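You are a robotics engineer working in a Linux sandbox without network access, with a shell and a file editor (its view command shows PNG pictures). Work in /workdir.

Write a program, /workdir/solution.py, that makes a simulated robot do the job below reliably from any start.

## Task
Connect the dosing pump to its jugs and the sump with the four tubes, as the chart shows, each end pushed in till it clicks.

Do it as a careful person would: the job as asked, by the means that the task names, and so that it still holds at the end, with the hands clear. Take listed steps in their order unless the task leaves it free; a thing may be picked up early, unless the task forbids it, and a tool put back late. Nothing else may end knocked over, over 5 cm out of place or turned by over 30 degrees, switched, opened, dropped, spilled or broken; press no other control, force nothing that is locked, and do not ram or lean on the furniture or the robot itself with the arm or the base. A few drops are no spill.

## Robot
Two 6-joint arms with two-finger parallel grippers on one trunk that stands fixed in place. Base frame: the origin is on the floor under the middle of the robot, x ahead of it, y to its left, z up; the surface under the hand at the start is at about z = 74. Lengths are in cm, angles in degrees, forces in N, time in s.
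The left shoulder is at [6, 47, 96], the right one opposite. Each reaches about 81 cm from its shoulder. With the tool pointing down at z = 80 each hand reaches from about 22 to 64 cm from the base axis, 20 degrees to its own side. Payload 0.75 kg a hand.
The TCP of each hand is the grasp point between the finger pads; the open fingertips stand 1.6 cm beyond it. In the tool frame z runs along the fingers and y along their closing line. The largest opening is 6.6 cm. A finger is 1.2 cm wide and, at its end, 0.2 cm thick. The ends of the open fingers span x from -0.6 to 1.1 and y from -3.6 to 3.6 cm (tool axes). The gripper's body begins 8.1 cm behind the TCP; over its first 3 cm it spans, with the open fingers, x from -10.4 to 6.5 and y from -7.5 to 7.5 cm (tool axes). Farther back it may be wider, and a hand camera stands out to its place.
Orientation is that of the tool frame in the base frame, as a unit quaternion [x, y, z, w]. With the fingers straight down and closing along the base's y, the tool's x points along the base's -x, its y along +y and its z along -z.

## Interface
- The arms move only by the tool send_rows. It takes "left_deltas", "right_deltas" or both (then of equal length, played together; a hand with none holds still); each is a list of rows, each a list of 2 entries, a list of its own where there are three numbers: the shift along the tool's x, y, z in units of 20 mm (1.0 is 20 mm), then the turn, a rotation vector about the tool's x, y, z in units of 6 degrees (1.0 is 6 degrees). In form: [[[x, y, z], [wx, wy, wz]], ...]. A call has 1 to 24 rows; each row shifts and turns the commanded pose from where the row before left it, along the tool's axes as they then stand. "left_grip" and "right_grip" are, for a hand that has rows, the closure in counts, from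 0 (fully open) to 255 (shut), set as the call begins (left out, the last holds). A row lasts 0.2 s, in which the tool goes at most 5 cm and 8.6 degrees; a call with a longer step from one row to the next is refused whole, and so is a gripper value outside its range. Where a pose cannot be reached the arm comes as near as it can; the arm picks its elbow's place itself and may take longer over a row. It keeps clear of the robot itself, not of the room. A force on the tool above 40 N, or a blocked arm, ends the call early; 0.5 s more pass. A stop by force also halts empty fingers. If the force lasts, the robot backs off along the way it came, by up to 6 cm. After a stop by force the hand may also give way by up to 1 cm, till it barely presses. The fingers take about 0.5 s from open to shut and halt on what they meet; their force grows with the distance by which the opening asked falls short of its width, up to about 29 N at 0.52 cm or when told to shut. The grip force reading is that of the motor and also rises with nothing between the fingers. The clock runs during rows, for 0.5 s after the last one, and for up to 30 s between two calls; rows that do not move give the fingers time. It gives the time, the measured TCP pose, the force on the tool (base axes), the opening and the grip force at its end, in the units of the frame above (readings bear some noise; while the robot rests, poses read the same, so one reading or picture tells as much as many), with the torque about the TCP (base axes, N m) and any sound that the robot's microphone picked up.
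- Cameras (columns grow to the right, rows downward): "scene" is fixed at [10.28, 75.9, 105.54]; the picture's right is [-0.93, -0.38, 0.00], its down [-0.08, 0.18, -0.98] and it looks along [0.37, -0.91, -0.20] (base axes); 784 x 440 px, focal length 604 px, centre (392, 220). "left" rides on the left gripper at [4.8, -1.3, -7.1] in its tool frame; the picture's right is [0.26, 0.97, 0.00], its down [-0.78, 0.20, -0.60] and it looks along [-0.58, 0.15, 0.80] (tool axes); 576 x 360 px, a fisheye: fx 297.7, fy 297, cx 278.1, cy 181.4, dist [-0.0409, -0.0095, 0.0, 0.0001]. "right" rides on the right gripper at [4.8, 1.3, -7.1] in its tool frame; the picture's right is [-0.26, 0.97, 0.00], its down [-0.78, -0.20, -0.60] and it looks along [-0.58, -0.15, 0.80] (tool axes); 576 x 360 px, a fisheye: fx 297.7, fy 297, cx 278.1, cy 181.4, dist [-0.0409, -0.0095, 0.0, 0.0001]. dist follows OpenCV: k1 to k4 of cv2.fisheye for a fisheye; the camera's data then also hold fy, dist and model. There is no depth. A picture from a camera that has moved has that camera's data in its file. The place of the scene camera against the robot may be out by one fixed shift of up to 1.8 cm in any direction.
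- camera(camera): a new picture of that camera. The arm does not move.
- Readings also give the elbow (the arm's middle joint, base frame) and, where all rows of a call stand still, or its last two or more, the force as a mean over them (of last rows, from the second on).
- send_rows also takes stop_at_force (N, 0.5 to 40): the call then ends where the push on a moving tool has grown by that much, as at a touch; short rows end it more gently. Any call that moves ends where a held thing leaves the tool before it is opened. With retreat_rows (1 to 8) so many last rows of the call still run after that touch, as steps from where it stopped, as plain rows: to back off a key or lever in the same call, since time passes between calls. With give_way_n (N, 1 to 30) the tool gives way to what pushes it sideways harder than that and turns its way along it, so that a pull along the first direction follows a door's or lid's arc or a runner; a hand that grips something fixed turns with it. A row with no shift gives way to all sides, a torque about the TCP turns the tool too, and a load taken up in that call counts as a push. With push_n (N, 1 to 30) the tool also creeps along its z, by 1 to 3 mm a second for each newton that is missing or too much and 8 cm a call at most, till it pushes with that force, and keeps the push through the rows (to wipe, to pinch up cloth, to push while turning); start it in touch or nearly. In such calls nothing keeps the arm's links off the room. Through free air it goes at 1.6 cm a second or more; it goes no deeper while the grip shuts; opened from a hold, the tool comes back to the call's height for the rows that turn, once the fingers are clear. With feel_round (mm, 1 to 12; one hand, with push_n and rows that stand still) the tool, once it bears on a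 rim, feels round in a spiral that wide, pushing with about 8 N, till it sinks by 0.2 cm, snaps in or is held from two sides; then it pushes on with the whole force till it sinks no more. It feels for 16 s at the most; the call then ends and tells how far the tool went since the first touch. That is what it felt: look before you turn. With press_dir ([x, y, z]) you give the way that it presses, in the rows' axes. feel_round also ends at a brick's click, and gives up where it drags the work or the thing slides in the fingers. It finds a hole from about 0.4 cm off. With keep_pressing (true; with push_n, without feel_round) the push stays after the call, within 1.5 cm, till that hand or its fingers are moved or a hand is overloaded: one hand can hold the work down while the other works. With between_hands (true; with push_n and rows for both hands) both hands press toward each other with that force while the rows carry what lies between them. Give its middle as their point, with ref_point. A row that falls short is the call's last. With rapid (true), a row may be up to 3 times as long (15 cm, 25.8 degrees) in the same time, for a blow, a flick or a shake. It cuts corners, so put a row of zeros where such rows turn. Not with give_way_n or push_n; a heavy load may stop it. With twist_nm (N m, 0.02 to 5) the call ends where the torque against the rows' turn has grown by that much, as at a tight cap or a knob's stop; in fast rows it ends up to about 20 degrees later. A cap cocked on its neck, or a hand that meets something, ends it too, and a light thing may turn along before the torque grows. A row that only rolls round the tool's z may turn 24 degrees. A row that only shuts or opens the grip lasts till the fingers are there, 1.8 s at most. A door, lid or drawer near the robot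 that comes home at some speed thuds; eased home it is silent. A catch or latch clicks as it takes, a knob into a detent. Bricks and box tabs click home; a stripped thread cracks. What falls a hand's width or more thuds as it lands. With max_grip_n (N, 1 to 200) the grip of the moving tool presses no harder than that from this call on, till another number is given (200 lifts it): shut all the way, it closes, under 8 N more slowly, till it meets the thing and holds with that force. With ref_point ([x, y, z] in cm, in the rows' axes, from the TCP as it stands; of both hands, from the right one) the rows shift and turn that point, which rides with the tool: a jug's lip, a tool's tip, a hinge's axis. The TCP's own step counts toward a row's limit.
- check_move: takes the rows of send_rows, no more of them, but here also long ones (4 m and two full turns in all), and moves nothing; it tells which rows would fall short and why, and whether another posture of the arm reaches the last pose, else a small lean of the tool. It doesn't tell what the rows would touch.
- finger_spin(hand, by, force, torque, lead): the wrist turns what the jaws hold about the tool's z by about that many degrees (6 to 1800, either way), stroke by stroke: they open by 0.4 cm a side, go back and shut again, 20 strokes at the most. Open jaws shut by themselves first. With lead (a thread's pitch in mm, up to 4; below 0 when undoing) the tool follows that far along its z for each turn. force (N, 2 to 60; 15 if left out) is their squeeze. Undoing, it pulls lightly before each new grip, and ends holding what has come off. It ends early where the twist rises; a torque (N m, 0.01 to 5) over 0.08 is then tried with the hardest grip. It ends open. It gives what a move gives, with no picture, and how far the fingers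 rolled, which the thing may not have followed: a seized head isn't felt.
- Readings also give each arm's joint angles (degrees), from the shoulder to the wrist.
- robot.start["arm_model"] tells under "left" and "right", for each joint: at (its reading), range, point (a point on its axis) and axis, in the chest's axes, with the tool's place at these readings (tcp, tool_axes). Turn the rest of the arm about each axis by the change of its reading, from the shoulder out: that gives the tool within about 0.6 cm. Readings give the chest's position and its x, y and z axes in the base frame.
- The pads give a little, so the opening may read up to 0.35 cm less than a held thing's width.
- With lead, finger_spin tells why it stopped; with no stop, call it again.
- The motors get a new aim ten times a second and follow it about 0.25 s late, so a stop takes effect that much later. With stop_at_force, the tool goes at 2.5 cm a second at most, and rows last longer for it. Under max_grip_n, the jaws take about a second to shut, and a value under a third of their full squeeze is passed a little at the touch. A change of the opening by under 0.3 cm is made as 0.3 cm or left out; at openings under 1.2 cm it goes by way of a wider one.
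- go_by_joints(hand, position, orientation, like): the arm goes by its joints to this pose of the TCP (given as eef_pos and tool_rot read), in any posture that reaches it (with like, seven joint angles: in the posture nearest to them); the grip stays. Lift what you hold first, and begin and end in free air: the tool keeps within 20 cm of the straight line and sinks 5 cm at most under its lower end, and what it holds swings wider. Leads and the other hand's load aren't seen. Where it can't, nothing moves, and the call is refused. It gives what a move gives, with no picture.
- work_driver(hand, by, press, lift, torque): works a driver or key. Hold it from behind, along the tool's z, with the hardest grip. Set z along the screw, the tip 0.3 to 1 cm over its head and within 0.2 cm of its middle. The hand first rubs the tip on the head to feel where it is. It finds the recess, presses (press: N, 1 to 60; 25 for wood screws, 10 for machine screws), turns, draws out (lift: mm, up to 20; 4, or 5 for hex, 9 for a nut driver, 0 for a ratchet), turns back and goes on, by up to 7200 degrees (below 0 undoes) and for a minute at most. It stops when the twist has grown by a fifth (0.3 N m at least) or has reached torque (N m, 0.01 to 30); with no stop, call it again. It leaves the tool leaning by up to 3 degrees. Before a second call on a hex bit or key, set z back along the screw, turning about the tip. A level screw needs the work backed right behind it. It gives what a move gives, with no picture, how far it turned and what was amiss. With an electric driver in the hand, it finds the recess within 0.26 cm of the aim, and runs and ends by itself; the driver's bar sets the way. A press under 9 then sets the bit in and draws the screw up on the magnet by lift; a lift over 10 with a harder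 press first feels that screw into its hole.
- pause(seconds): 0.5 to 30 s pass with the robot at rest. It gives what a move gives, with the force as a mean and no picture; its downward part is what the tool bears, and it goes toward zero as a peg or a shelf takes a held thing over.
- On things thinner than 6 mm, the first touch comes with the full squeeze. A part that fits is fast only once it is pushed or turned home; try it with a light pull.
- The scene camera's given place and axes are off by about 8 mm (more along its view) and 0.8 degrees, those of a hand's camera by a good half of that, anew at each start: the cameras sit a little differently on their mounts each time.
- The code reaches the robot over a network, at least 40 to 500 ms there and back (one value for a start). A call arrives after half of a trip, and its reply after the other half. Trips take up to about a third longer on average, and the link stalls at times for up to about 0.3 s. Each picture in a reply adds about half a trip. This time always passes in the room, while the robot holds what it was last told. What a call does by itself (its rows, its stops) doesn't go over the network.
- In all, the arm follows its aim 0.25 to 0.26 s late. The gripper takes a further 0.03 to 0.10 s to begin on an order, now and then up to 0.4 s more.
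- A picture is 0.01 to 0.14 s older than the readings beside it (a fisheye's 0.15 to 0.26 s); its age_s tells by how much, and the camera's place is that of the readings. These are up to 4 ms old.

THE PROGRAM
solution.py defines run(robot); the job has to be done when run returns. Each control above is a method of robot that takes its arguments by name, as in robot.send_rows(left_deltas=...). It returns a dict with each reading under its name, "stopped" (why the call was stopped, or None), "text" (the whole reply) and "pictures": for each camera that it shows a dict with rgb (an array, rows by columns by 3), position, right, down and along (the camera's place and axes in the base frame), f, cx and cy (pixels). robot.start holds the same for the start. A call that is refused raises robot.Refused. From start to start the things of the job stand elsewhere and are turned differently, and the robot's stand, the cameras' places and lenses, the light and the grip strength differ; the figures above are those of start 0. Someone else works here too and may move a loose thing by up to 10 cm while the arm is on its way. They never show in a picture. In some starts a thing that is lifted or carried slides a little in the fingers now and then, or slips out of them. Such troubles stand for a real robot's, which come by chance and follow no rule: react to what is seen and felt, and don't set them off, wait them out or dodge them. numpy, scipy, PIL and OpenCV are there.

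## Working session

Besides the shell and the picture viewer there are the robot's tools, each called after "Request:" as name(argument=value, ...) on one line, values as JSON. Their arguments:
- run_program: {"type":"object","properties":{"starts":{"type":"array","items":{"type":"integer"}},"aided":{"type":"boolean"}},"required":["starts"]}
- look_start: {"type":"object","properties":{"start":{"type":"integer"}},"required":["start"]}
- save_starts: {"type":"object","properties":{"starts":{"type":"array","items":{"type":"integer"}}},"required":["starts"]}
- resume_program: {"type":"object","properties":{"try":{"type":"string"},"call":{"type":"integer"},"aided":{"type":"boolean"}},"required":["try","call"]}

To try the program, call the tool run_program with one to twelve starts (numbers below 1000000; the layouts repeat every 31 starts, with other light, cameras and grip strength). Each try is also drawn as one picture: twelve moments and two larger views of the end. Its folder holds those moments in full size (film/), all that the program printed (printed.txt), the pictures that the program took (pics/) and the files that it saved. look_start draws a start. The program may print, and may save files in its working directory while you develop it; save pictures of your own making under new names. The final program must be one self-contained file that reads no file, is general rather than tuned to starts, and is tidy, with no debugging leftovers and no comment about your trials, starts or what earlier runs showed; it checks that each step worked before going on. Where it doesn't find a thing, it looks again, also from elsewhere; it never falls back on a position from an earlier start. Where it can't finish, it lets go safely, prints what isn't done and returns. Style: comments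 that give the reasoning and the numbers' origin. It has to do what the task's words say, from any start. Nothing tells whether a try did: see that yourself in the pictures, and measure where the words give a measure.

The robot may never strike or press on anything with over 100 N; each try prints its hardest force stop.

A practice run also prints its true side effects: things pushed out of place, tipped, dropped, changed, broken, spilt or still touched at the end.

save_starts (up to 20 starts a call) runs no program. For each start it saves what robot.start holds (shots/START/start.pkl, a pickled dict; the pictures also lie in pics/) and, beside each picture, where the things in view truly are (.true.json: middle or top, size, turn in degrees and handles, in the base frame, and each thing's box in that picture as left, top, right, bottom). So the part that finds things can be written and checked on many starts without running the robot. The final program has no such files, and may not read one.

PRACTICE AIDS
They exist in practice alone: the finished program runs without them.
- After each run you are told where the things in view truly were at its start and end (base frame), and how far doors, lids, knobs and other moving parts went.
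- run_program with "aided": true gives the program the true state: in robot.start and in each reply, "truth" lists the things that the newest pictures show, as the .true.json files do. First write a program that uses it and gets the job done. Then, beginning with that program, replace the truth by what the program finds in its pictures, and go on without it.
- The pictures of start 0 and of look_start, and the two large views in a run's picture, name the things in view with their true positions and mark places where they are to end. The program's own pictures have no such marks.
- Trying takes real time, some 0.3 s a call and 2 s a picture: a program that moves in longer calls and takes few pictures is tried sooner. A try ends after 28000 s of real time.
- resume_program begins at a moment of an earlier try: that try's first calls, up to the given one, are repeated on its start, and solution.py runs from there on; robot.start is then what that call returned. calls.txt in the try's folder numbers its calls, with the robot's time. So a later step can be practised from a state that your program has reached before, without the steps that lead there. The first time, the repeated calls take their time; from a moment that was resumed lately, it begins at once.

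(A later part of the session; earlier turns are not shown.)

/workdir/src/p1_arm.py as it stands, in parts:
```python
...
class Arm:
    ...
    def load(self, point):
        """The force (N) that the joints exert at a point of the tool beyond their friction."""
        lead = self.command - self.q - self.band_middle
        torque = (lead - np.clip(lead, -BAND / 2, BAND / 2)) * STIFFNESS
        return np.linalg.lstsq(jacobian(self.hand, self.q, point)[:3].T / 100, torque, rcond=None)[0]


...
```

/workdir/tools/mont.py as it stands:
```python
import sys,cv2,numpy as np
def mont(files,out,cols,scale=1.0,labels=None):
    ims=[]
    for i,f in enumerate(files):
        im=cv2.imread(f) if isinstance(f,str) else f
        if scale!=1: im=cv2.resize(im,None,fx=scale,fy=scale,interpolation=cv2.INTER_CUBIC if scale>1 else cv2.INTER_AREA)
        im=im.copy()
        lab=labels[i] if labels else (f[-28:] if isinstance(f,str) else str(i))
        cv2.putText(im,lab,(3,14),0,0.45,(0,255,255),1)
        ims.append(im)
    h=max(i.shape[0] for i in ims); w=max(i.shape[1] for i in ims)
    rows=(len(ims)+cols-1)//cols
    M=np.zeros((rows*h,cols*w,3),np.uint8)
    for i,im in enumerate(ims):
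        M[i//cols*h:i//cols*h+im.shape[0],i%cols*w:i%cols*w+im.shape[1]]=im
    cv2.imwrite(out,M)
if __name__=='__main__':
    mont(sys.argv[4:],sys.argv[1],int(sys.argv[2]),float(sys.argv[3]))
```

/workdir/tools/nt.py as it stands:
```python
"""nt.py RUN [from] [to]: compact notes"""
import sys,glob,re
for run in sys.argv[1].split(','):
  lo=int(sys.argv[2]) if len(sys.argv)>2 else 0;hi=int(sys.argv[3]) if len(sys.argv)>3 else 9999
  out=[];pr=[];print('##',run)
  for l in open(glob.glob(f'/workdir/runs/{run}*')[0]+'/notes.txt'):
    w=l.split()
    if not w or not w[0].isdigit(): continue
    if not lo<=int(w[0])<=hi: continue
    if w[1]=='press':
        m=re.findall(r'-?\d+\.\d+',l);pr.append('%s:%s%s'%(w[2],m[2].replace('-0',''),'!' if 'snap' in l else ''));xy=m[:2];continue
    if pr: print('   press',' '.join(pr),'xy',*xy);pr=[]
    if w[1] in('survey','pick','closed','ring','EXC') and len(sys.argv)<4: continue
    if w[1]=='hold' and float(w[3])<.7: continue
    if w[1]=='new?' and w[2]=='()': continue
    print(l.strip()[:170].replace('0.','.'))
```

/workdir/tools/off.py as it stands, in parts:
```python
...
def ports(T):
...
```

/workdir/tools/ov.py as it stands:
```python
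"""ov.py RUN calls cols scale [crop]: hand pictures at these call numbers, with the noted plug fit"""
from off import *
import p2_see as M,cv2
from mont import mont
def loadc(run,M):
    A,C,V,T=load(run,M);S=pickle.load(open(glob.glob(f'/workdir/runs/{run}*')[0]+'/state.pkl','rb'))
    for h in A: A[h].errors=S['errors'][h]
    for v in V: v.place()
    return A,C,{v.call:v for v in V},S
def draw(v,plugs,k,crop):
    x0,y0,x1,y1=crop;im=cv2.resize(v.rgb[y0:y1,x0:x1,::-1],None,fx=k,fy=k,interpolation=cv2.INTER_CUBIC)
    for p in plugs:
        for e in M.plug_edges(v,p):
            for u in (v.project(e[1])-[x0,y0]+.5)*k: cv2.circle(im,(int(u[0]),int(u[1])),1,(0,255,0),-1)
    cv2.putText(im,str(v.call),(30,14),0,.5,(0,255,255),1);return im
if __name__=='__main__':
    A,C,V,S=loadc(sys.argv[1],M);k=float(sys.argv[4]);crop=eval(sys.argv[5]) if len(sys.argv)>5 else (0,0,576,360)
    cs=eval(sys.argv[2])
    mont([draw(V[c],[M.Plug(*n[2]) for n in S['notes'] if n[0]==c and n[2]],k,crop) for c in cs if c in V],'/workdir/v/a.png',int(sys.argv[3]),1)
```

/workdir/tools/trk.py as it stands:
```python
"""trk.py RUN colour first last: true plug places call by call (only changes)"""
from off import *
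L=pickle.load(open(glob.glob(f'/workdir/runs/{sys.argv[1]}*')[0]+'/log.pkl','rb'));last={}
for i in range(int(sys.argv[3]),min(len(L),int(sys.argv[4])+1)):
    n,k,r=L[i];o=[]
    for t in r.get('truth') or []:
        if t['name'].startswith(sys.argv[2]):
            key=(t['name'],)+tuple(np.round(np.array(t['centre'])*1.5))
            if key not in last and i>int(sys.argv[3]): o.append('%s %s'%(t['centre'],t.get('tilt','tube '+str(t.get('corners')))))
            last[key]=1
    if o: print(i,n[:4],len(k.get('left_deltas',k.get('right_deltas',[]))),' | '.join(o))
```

View /workdir/runs/021_start19/film.png

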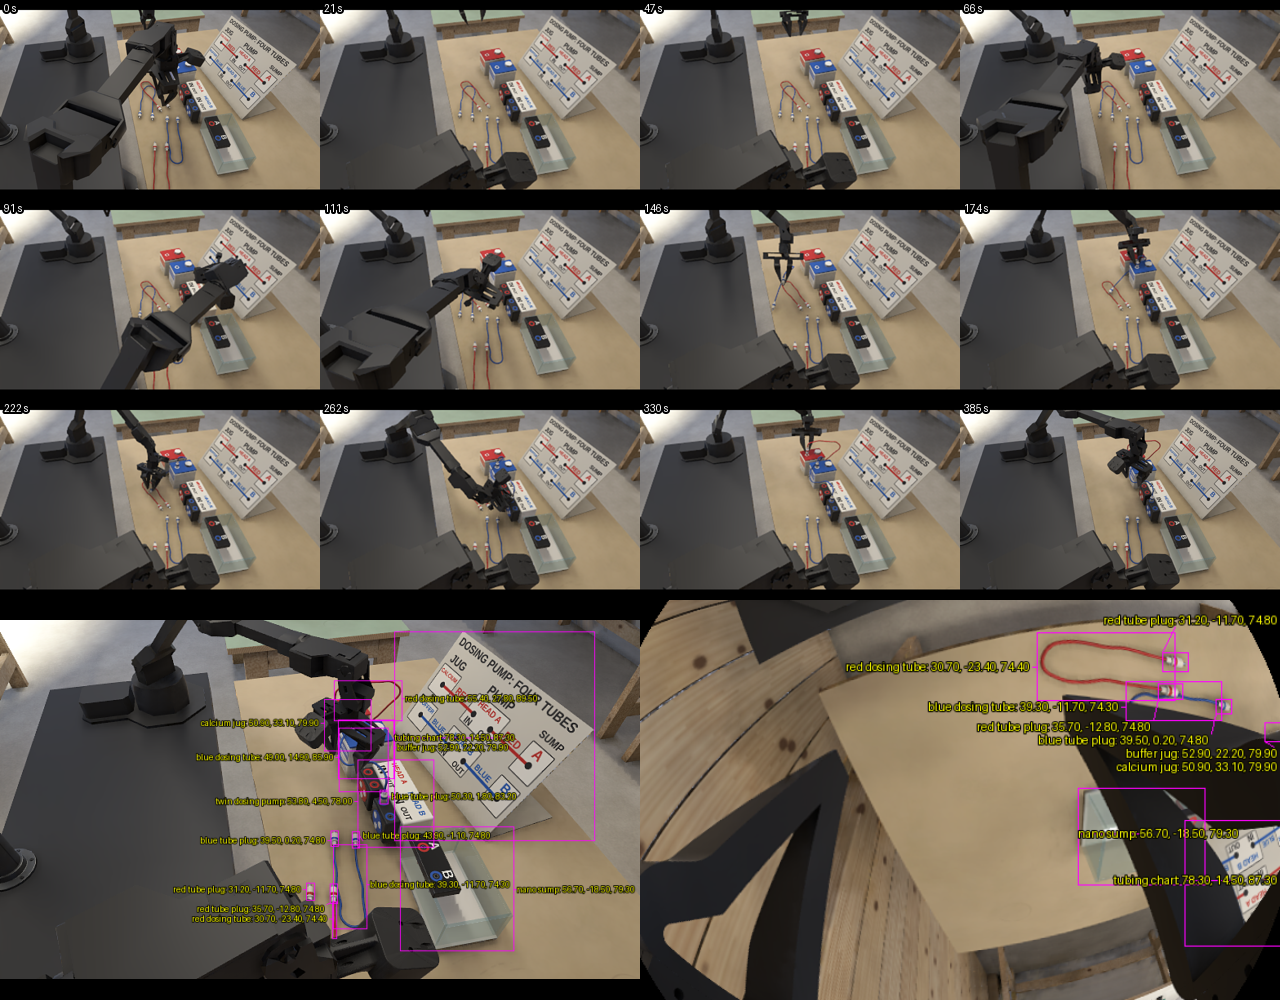

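```bash
cd /workdir; sed -i "s/print(l.strip()\[:170\].replace('0.','.'))/print(re.sub(r'(?<![0-9])0\\\\.','.',l.strip()[:170]))/" tools/nt.py; cd tools; for a in "021_start19 blue 63 70" "021_start19 red 143 150" "021_start4 blue 63 70" "021_start4 red 143 152" "021_start13 blue 63 70" "021_start13 red 166 174" "021_start27 blue 63 70"; do echo $a; python3 trk.py $a | sed 's/tube \[\[[^|]*\]\]/T/g' | cut -c1-200; done
```

```text
021_start19 blue 63 70
64 send 6 [33.7, 12.4, 81.5] T | [26.2, 2.4, 75.0] 78 | [32.9, 2.9, 90.6] 90
65 send 18 [33.2, 14.2, 93.3] T | [27.7, 10.5, 75.9] 28 | [30.7, 5.8, 107.1] 90
66 send 13 [33.5, 17.1, 85.6] T | [26.5, 10.5, 75.3] 57 | [30.7, 5.6, 93.3] 90
67 send 24 [43.1, 19.2, 85.0] T | [28.6, 11.7, 75.2] 61 | [46.1, 20.0, 93.7] 34
68 send 8 [44.2, 21.0, 86.4] T | [30.4, 12.8, 75.4] 52 | [49.8, 24.8, 93.5] 3
69 send 6 [45.6, 20.2, 86.0] T | [33.5, 11.9, 75.5] 48 | [49.8, 24.8, 90.2] 3
70 came 0 [46.6, 21.2, 85.7] T | [35.6, 11.9, 75.4] 52
021_start19 red 143 150
144 send 6 [37.9, 17.0, 82.1] T | [37.8, 5.3, 75.1] 74 | [41.5, 7.6, 90.6] 90
145 send 18 [37.4, 17.9, 93.3] T | [34.7, 11.9, 75.9] 27 | [39.2, 9.3, 107.0] 90
146 send 13 [36.0, 20.4, 85.5] T | [33.5, 11.0, 75.3] 57 | [39.2, 9.1, 93.1] 90
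147 send 24 [52.7, 27.2, 85.6] T | [40.3, 23.7, 75.2] 62 | [46.7, 26.1, 93.7] 49
148 send 13 [54.7, 28.4, 92.3] T | [51.7, 28.1, 76.0] 20 | [48.4, 35.7, 93.9] 3
149 send 6 [55.2, 28.5, 90.9] T | [48.5, 35.5, 90.1] 4
021_start4 blue 63 70
64 send 8 [28.9, 32.0, 82.0] T | [27.4, 20.0, 75.0] 75 | [32.2, 22.6, 90.7] 90
65 send 24 [35.2, 11.6, 93.3] T | [27.8, 15.1, 75.9] 25 | [36.4, 0.2, 106.5] 89
66 send 2 [27.8, 15.0, 75.9] 25
67 send 12 [36.9, 13.0, 84.4] T | [24.6, 14.2, 75.2] 66 | [36.7, 0.7, 93.3] 91
68 send 24 [47.3, 24.9, 87.2] T | [35.8, 19.4, 75.9] 56 | [45.5, 17.7, 93.6] 43
69 send 11 [47.3, 26.5, 87.8] T | [47.2, 25.1, 93.9] 3
70 send 6 [47.7, 26.2, 86.9] T | [47.3, 25.1, 90.2] 3
021_start4 red 143 152
145 send 7 [35.0, 25.8, 82.0] T | [36.5, 15.9, 90.6] 90 | [42.1, 16.1, 75.0] 76
146 send 18 [33.2, 21.2, 93.1] T | [35.3, 12.5, 106.9] 90 | [39.9, 18.7, 75.9] 28
147 send 13 [33.0, 24.1, 85.3] T | [35.9, 12.6, 93.0] 90 | [41.1, 18.4, 75.3] 57
148 send 24 [46.6, 29.4, 85.0] T | [45.8, 28.2, 93.7] 47 | [43.6, 17.4, 75.0] 76
149 send 12 [46.4, 30.6, 87.0] T | [48.5, 36.6, 93.9] 2 | [43.7, 17.0, 75.3] 58
150 send 6 [45.9, 30.7, 85.4] T | [48.4, 36.9, 90.3] 3 | [44.1, 16.9, 75.2] 63
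152 send 6 [45.5, 30.3, 84.1] T | [47.6, 34.4, 88.5] 3
021_start13 blue 63 70
64 send 6 [38.3, 15.2, 81.8] T | [34.2, 4.0, 75.0] 76 | [39.2, 5.3, 90.3] 90
65 send 19 [38.4, 6.7, 93.7] T | [33.9, 3.2, 75.9] 23 | [37.8, -2.7, 107.4] 90
66 send 12 [38.3, 9.2, 85.8] T | [32.3, 1.8, 75.3] 57 | [37.9, -2.7, 93.6] 91
67 send 24 [52.7, 18.4, 86.7] T | [43.7, 10.1, 75.3] 57 | [50.0, 13.4, 93.2] 38
68 send 9 [53.0, 19.7, 87.2] T | [52.6, 19.1, 93.3] 2
69 send 6 [53.2, 19.4, 86.5] T | [52.6, 19.3, 90.6] 2
021_start13 red 166 174
168 send 6 [44.9, 12.1, 81.9] T | [44.5, 1.9, 90.4] 90 | [50.1, 1.4, 75.0] 76
169 send 20 [37.4, 20.0, 94.4] T | [39.7, 8.9, 107.6] 90 | [41.9, 22.7, 76.0] 13
170 send 13 [36.1, 20.8, 85.7] T | [39.8, 8.9, 93.9] 91 | [46.7, 21.2, 75.3] 58
171 send 24 [53.6, 27.7, 86.3] T | [51.8, 23.8, 93.9] 49 | [50.6, 17.7, 75.1] 67
172 send 11 [54.0, 29.5, 86.8] T | [55.1, 31.2, 93.6] 4 | [50.6, 17.5, 75.2] 62
173 send 6 [54.0, 29.5, 84.0] T | [55.2, 31.1, 90.2] 3 | [50.4, 16.5, 75.1] 74
021_start27 blue 63 70
64 send 6 [27.9, 13.0, 82.0] T | [25.1, 3.5, 90.8] 90 | [30.2, 1.2, 75.0] 75
65 send 18 [31.0, 0.9, 94.3] T | [30.7, -10.4, 106.8] 91 | [31.6, -1.1, 76.0] 15
66 send 12 [34.4, 2.1, 86.1] T | [31.0, -9.9, 92.3] 90 | [32.5, -5.5, 75.3] 54
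67 send 24 [42.3, 6.7, 83.5] T | [41.5, 7.5, 92.5] 43 | [35.1, -5.9, 74.9] 80
68 send 10 [42.5, 8.0, 85.9] T | [44.2, 14.5, 93.2] 3 | [36.4, -6.1, 75.2] 64
69 send 6 [42.1, 8.4, 84.6] T | [44.4, 14.7, 90.3] 2
```

```bash
cd /workdir/tools; grep hanging ../runs/020_start19/notes.txt; python3 trk.py 020_start19 blue 63 92 | cut -c1-220; python3 - <<'E'
import pickle,numpy as np
for run in ('009_start0','015_start0'):
  L,P=pickle.load(open(f'/workdir/runs/{run}/data.pkl','rb'));print(run)
  for p in P:
    T=p['truth'] or []
    print(p['tag'],p['h'],[(t['name'][0],t['centre']) for t in T if 'plug' in t['name'] and t['centre'][1]>-3], [t['centre'] for t in T if 'dosing tube' in t['name'] and t['centre'][2]>76])
E
```

```text
66 hanging [23.98 18.11 106.00] -50
64 send 5 [32.1, 14.2, 80.1] tube [[33.5, 21.0, 77.2], [31.3, 21.7, 79.2], [28.5, 7.1, 88.6], [34.1, 3.5, 75.1]] | [28.0, 5.3, 88.6] 90 | [34.0, 1.7, 74.9] 83
65 send 24 [31.7, 14.7, 100.5] tube [[35.6, 16.1, 100.3], [24.3, 18.2, 110.2], [24.3, 18.2, 110.2], [32.4, 10.7, 83.3]] | [24.2, 18.3, 108.4] 3 | [32.4, 10.5, 81.4] 6
66 send 4 [30.7, 14.7, 99.8] tube [[34.7, 16.0, 99.9], [24.3, 18.3, 110.2], [24.3, 18.3, 110.2], [29.8, 11.0, 82.6]] | [24.2, 18.3, 108.3] 3 | [29.6, 10.8, 80.7] 8
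67 send 12 [32.9, 13.3, 91.7] tube [[39.1, 13.5, 93.8], [24.8, 18.1, 97.8], [29.2, 10.3, 77.6], [38.4, 11.6, 90.8]] | [24.7, 18.2, 95.9] 4 | [28.5, 10.3, 75.9] 23
68 send 24 [46.9, 16.1, 87.7] tube [[53.1, 16.4, 87.9], [43.7, 22.2, 96.5], [37.0, 11.9, 76.4], [49.3, 14.1, 83.5]] | [43.4, 22.5, 94.7] 12 | [35.5, 11.7, 75.3] 54
69 send 7 [48.3, 16.5, 87.4] tube [[54.0, 15.8, 87.1], [48.1, 24.1, 95.8], [37.0, 11.9, 76.4], [37.0, 11.9, 76.4]] | [48.1, 24.2, 94.0] 3
70 send 5 [48.8, 16.2, 85.5] tube [[55.3, 15.5, 85.5], [48.0, 24.1, 92.0], [37.0, 11.9, 76.4], [37.0, 11.9, 76.4]] | [47.9, 24.2, 90.1] 4
72 send 3 [49.6, 15.6, 85.2] tube [[56.2, 14.1, 84.7], [49.5, 22.5, 90.6], [37.3, 12.3, 76.5], [37.3, 12.3, 76.5]] | [49.5, 22.6, 88.7] 3 | [35.8, 11.9, 75.4] 54
74 send 3 [49.8, 15.4, 85.0] tube [[56.4, 13.5, 84.5], [50.0, 22.1, 89.8], [37.3, 12.3, 76.5], [37.3, 12.3, 76.5]] | [50.0, 22.1, 87.9] 3
76 send 3 [49.7, 15.3, 84.9] tube [[56.4, 13.3, 84.5], [49.9, 21.9, 89.2], [37.3, 12.3, 76.5], [37.3, 12.3, 76.5]] | [49.8, 22.0, 87.3] 3
79 send 2 [49.9, 22.0, 87.0] 2
81 send 8 [49.6, 15.4, 84.7] tube [[56.3, 13.2, 84.6], [49.8, 22.1, 88.3], [37.3, 12.3, 76.5], [37.3, 12.3, 76.5]]
82 send 5 [49.9, 22.1, 86.3] 2
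009_start0
lift12 scene [('b', [28.7, 8.7, 74.8]), ('b', [33.3, 8.9, 74.8])] [[34.0, 4.6, 79.3]]
lift30 scene [('r', [28.5, 6.1, 104.2]), ('r', [38.9, 16.0, 76.0]), ('b', [28.7, 8.7, 74.8]), ('b', [33.3, 8.9, 74.8])] [[32.1, 17.6, 92.5]]
vert scene [('r', [32.6, 11.8, 107.7]), ('r', [37.8, 3.7, 79.4]), ('b', [28.7, 8.7, 74.8]), ('b', [33.3, 8.9, 74.8])] [[37.6, 8.4, 98.5]]
vert96 scene [('r', [32.7, 11.4, 95.0]), ('r', [36.4, 1.9, 76.0]), ('b', [28.7, 8.7, 74.8]), ('b', [33.3, 8.9, 74.8])] [[40.5, 6.2, 91.1]]
vert88 scene [('r', [32.6, 15.2, 87.3]), ('r', [33.9, 0.8, 75.4]), ('b', [28.7, 8.7, 74.8]), ('b', [33.3, 8.9, 74.8])] [[40.5, 9.6, 85.4]]
near scene [('r', [38.9, 24.3, 88.5]), ('r', [34.2, 3.1, 75.5]), ('b', [28.7, 8.7, 74.8]), ('b', [33.3, 8.9, 74.8])] [[42.7, 13.6, 86.3]]
over scene [('r', [47.2, 24.2, 87.9]), ('r', [36.1, 6.4, 75.4]), ('b', [28.7, 8.7, 74.8]), ('b', [33.3, 8.9, 74.8])] [[47.8, 13.0, 86.1]]
 left [('r', [47.3, 24.4, 86.8]), ('r', [36.2, 6.7, 75.4]), ('b', [28.7, 8.7, 74.8]), ('b', [33.3, 8.9, 74.8])] [[48.0, 13.0, 85.7]]
 left [('r', [47.7, 24.3, 86.9]), ('r', [36.2, 6.7, 75.4]), ('b', [28.7, 8.7, 74.8]), ('b', [33.3, 8.9, 74.8])] [[48.1, 13.0, 85.7]]
 left [('r', [47.8, 24.4, 86.6]), ('r', [36.2, 6.7, 75.4]), ('b', [28.7, 8.7, 74.8]), ('b', [33.3, 8.9, 74.8])] [[48.1, 13.0, 85.6]]
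 left [('r', [47.9, 23.9, 86.6]), ('r', [36.9, 7.3, 75.3]), ('b', [28.7, 8.7, 74.8]), ('b', [33.3, 8.9, 74.8])] [[49.1, 12.3, 85.0]]
 left [('r', [47.9, 23.4, 86.2]), ('r', [38.3, 8.5, 75.3]), ('b', [28.7, 8.7, 74.8]), ('b', [33.3, 8.9, 74.8])] [[50.5, 11.9, 84.4]]
open scene [('r', [47.5, 22.4, 85.4]), ('r', [39.2, 8.4, 75.1]), ('b', [28.7, 8.7, 74.8]), ('b', [33.3, 8.9, 74.8])] [[51.1, 10.7, 81.9]]
 left [('r', [47.5, 22.4, 85.4]), ('r', [39.2, 8.4, 75.1]), ('b', [28.7, 8.7, 74.8]), ('b', [33.3, 8.9, 74.8])] [[51.1, 10.7, 81.9]]
end scene [('r', [47.5, 22.4, 85.4]), ('r', [39.2, 8.4, 75.1]), ('b', [28.7, 8.7, 74.8]), ('b', [33.3, 8.9, 74.8])] [[51.1, 10.7, 81.9]]
015_start0
pre left [('b', [28.7, 8.7, 74.8]), ('b', [33.3, 8.9, 74.8])] []
grip left [('b', [28.7, 8.7, 74.8]), ('b', [33.3, 8.9, 74.8])] []
held left [('b', [28.7, 8.7, 74.8]), ('b', [33.3, 8.9, 74.8])] [[33.7, 5.2, 78.9]]
2 left [('r', [47.4, 24.4, 88.3]), ('r', [36.6, 6.6, 75.5]), ('b', [28.7, 8.7, 74.8]), ('b', [33.3, 8.9, 74.8])] [[47.8, 13.1, 86.5]]
0.9 left [('r', [47.4, 24.5, 87.3]), ('r', [36.6, 6.7, 75.5]), ('b', [28.7, 8.7, 74.8]), ('b', [33.3, 8.9, 74.8])] [[47.9, 13.1, 86.1]]
0.25 left [('r', [47.4, 24.5, 86.6]), ('r', [36.7, 6.8, 75.5]), ('b', [28.7, 8.7, 74.8]), ('b', [33.3, 8.9, 74.8])] [[48.0, 13.0, 85.8]]
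0 left [('r', [47.4, 24.4, 86.6]), ('r', [36.7, 6.8, 75.4]), ('b', [28.7, 8.7, 74.8]), ('b', [33.3, 8.9, 74.8])] [[48.0, 13.0, 85.8]]
-0.25 left [('r', [47.5, 24.4, 86.5]), ('r', [36.7, 6.8, 75.4]), ('b', [28.7, 8.7, 74.8]), ('b', [33.3, 8.9, 74.8])] [[48.1, 13.0, 85.8]]
```

```bash
cd /workdir/tools; python3 nt.py 021_start13 50 112 | cut -c1-130; python3 trk.py 021_start13 blue 74 112 | sed 's/tube \[\[[^|]*\]\]/T/g' | cut -c1-100;python3 - <<'E'
from off import *
L=pickle.load(open('/workdir/runs/021_start13/log.pkl','rb'));print(ports(L[75][2]['truth'])['buf'])
for i in (75,79,82,92,95,105,108):
    print(i,[(t['centre'],t['tilt']) for t in L[i][2].get('truth') or [] if t['name']=='blue tube plug' and t['centre'][2]>80])
E
python3 ov.py 021_start13 "[63,72,75,88,101]" 5 2 "(215,10,365,230)"
```

```text
## 021_start13
50 survey .36 ((pump 12) (pump 13) (pump 13) (pump 13) (plug 15) (plug 13) (plug 11) (plug 9) (plug 8) (plug 7) (plug 10) (sump 10
50 way buffer jug .01 left (40 0 3.20) True [39.92 6.06 74.70] [.10 -.99 -.00]
53 pick view [.01 .07 -.02] [-.01 -1.00 -.07] 1.00 err[.33 .43 -.17]
55 pick view [.01 .07 -.03] [-.00 -1.00 -.07] .98 err[.33 .44 -.18]
61 closed 1.40 [-.23 -.00 .65] [.77 .00 .64]
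63 held [-.26 .05 .75] [.80 .01 .61] (.80 .82) err[.27 .40 -.22]
65 hanging [38.20 -2.05 107.00] [38.25 3.95 75.48] [-.01 -1.00 -.03]
66 insert buffer jug left -70
70 ring [-.02 .11 .09] 1.00
72 ring [-.01 .11 .10] 1.00
75 ring [-.02 .11 .12] 1.00
79 at 0 [-.03 -.03 -.05] [-.00 .00 -1.00]
   press 4:.20 6:.20 8:.20 xy 0.04 0.03
87 ring [-.01 .11 .12] 1.00
91 at -.15 [-.01 .15 -.04] [.02 -.00 -1.00]
   press 4:.13 6:.14 8:.14 xy 0.06 0.01
99 ring [.00 .13 .12] 1.00
103 at .15 [-.03 -.09 -.10] [.03 -.01 -1.00]
77 send 3 [53.6, 16.7, 87.0] 2
79 send 2 [53.7, 18.6, 85.3] T
80 send 8 [53.7, 16.8, 86.6] 2
84 send 4 [53.6, 16.8, 87.2] 3
85 send 4 [53.5, 16.8, 87.7] 3
86 send 5 [53.7, 16.8, 87.7] 2
89 send 2 [53.6, 17.0, 87.3] 2
90 send 3 [53.7, 17.0, 87.0] 2
105 send 5 [53.7, 16.7, 86.3] 3
[53.75 16.62 84.5 ]
75 [([53.7, 16.8, 87.5], 1)]
79 [([53.6, 16.7, 86.8], 2)]
82 [([53.7, 16.8, 86.6], 2)]
92 [([53.6, 16.9, 86.7], 1)]
95 [([53.8, 16.9, 86.8], 1)]
105 [([53.7, 16.7, 86.3], 3)]
108 [([53.7, 16.7, 86.2], 3)]Traceback (most recent call last):
  File "/workdir/tools/ov.py", line 3, in <module>
    import p2_see as M,cv2
  File "/workdir/src/p2_see.py", line 1, in <module>
    from p1_arm import *  # PART
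    ^^^^^^^^^^^^^^^^^^^^
  File "/workdir/src/p1_arm.py", line 5, in <module>
    from scipy.spatial.transform import Rotation
    from ._kdtree import *
    from ._ckdtree import cKDTree, cKDTreeNode  # type: ignore[import-not-found]
    ^^^^^^^^^^^^^^^^^^^^^^^^^^^^^^^^^^^^^^^^^^
  File "scipy/spatial/_ckdtree.pyx", line 11, in init scipy.spatial._ckdtree
    from ._base import *
    from ._sputils import (asmatrix, check_reshape_kwargs, check_shape,
                           get_sum_dtype, isdense, isscalarlike, _todata,
                           matrix, validateaxis, getdtype, is_pydata_spmatrix)
    from scipy._lib._util import np_long, np_ulong
    from scipy._lib._array_api import (Array, array_namespace, is_lazy_array,
                                       is_numpy, is_marray, xp_result_device,
                                       xp_size, xp_result_type)
    from scipy._lib.array_api_compat import (
    ...<11 lines>...
    )
    from numpy import *  # noqa: F403  # pyright: ignore[reportWildcardImportFromLibrary]
    ^^^^^^^^^^^^^^^^^^^
  File "<frozen importlib._bootstrap>", line 1418, in _handle_fromlist
  File "<frozen importlib._bootstrap>", line 1420, in _handle_fromlist
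    import numpy.testing as testing
    from ._private import extbuild
    import pathlib
    from ._local import *
    import ntpath
  File "<frozen importlib._bootstrap>", line 1360, in _find_and_load
  File "<frozen importlib._bootstrap>", line 1331, in _find_and_load_unlocked
  File "<frozen importlib._bootstrap>", line 935, in _load_unlocked
  File "<frozen importlib._bootstrap>", line 1176, in exec_module
  File "<frozen ntpath>", line 172, in <module>
  File "/workdir/tools/nt.py", line 4, in <module>
    lo=int(sys.argv[2]) if len(sys.argv)>2 else 0;hi=int(sys.argv[3]) if len(sys.argv)>3 else 9999
       ~~~^^^^^^^^^^^^^
ValueError: invalid literal for int() with base 10: '[63,72,75,88,101]'
```

View /workdir/v/a.png

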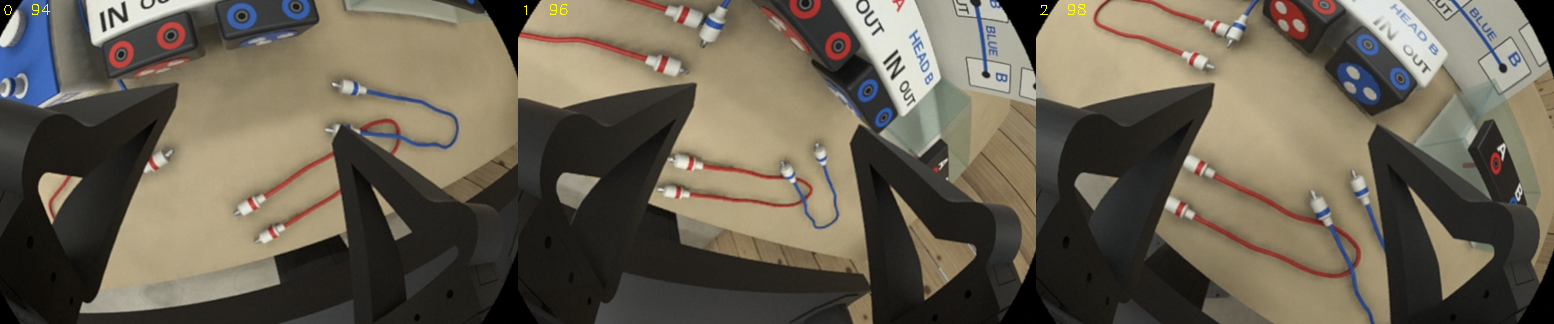

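```bash
cd /workdir; mv tools/nt.py tools/notes.py; rm -f tools/__pycache__/nt*; ls tools src; wc -l src/*; cat solution.py; nproc
```

```text
src:
__pycache__
p1_arm.py
p2_see.py
p3_map.py
p4_room.py
p5_job.py

tools:
__pycache__
arm.py
cam.py
crop.py
dbg.py
dev.py
dev2.py
kin.py
lay.py
mont.py
notes.py
off.py
ov.py
rec.py
sh2.py
show.py
t1.py
t10.py
t2.py
t3.py
t4.py
t5.py
t6.py
t7.py
t8.py
t9.py
trk.py
vis0.py
      0 src/__pycache__
    305 src/p1_arm.py
    352 src/p2_see.py
    144 src/p3_map.py
    253 src/p4_room.py
    437 src/p5_job.py
   1491 total
import sys;sys.path.insert(0,'/workdir/tools');sys.path.insert(0,'/workdir/src')
import dbg,p5_job
def run(robot): dbg.harness(p5_job,robot)
2wc: src/__pycache__: Is a directory
```

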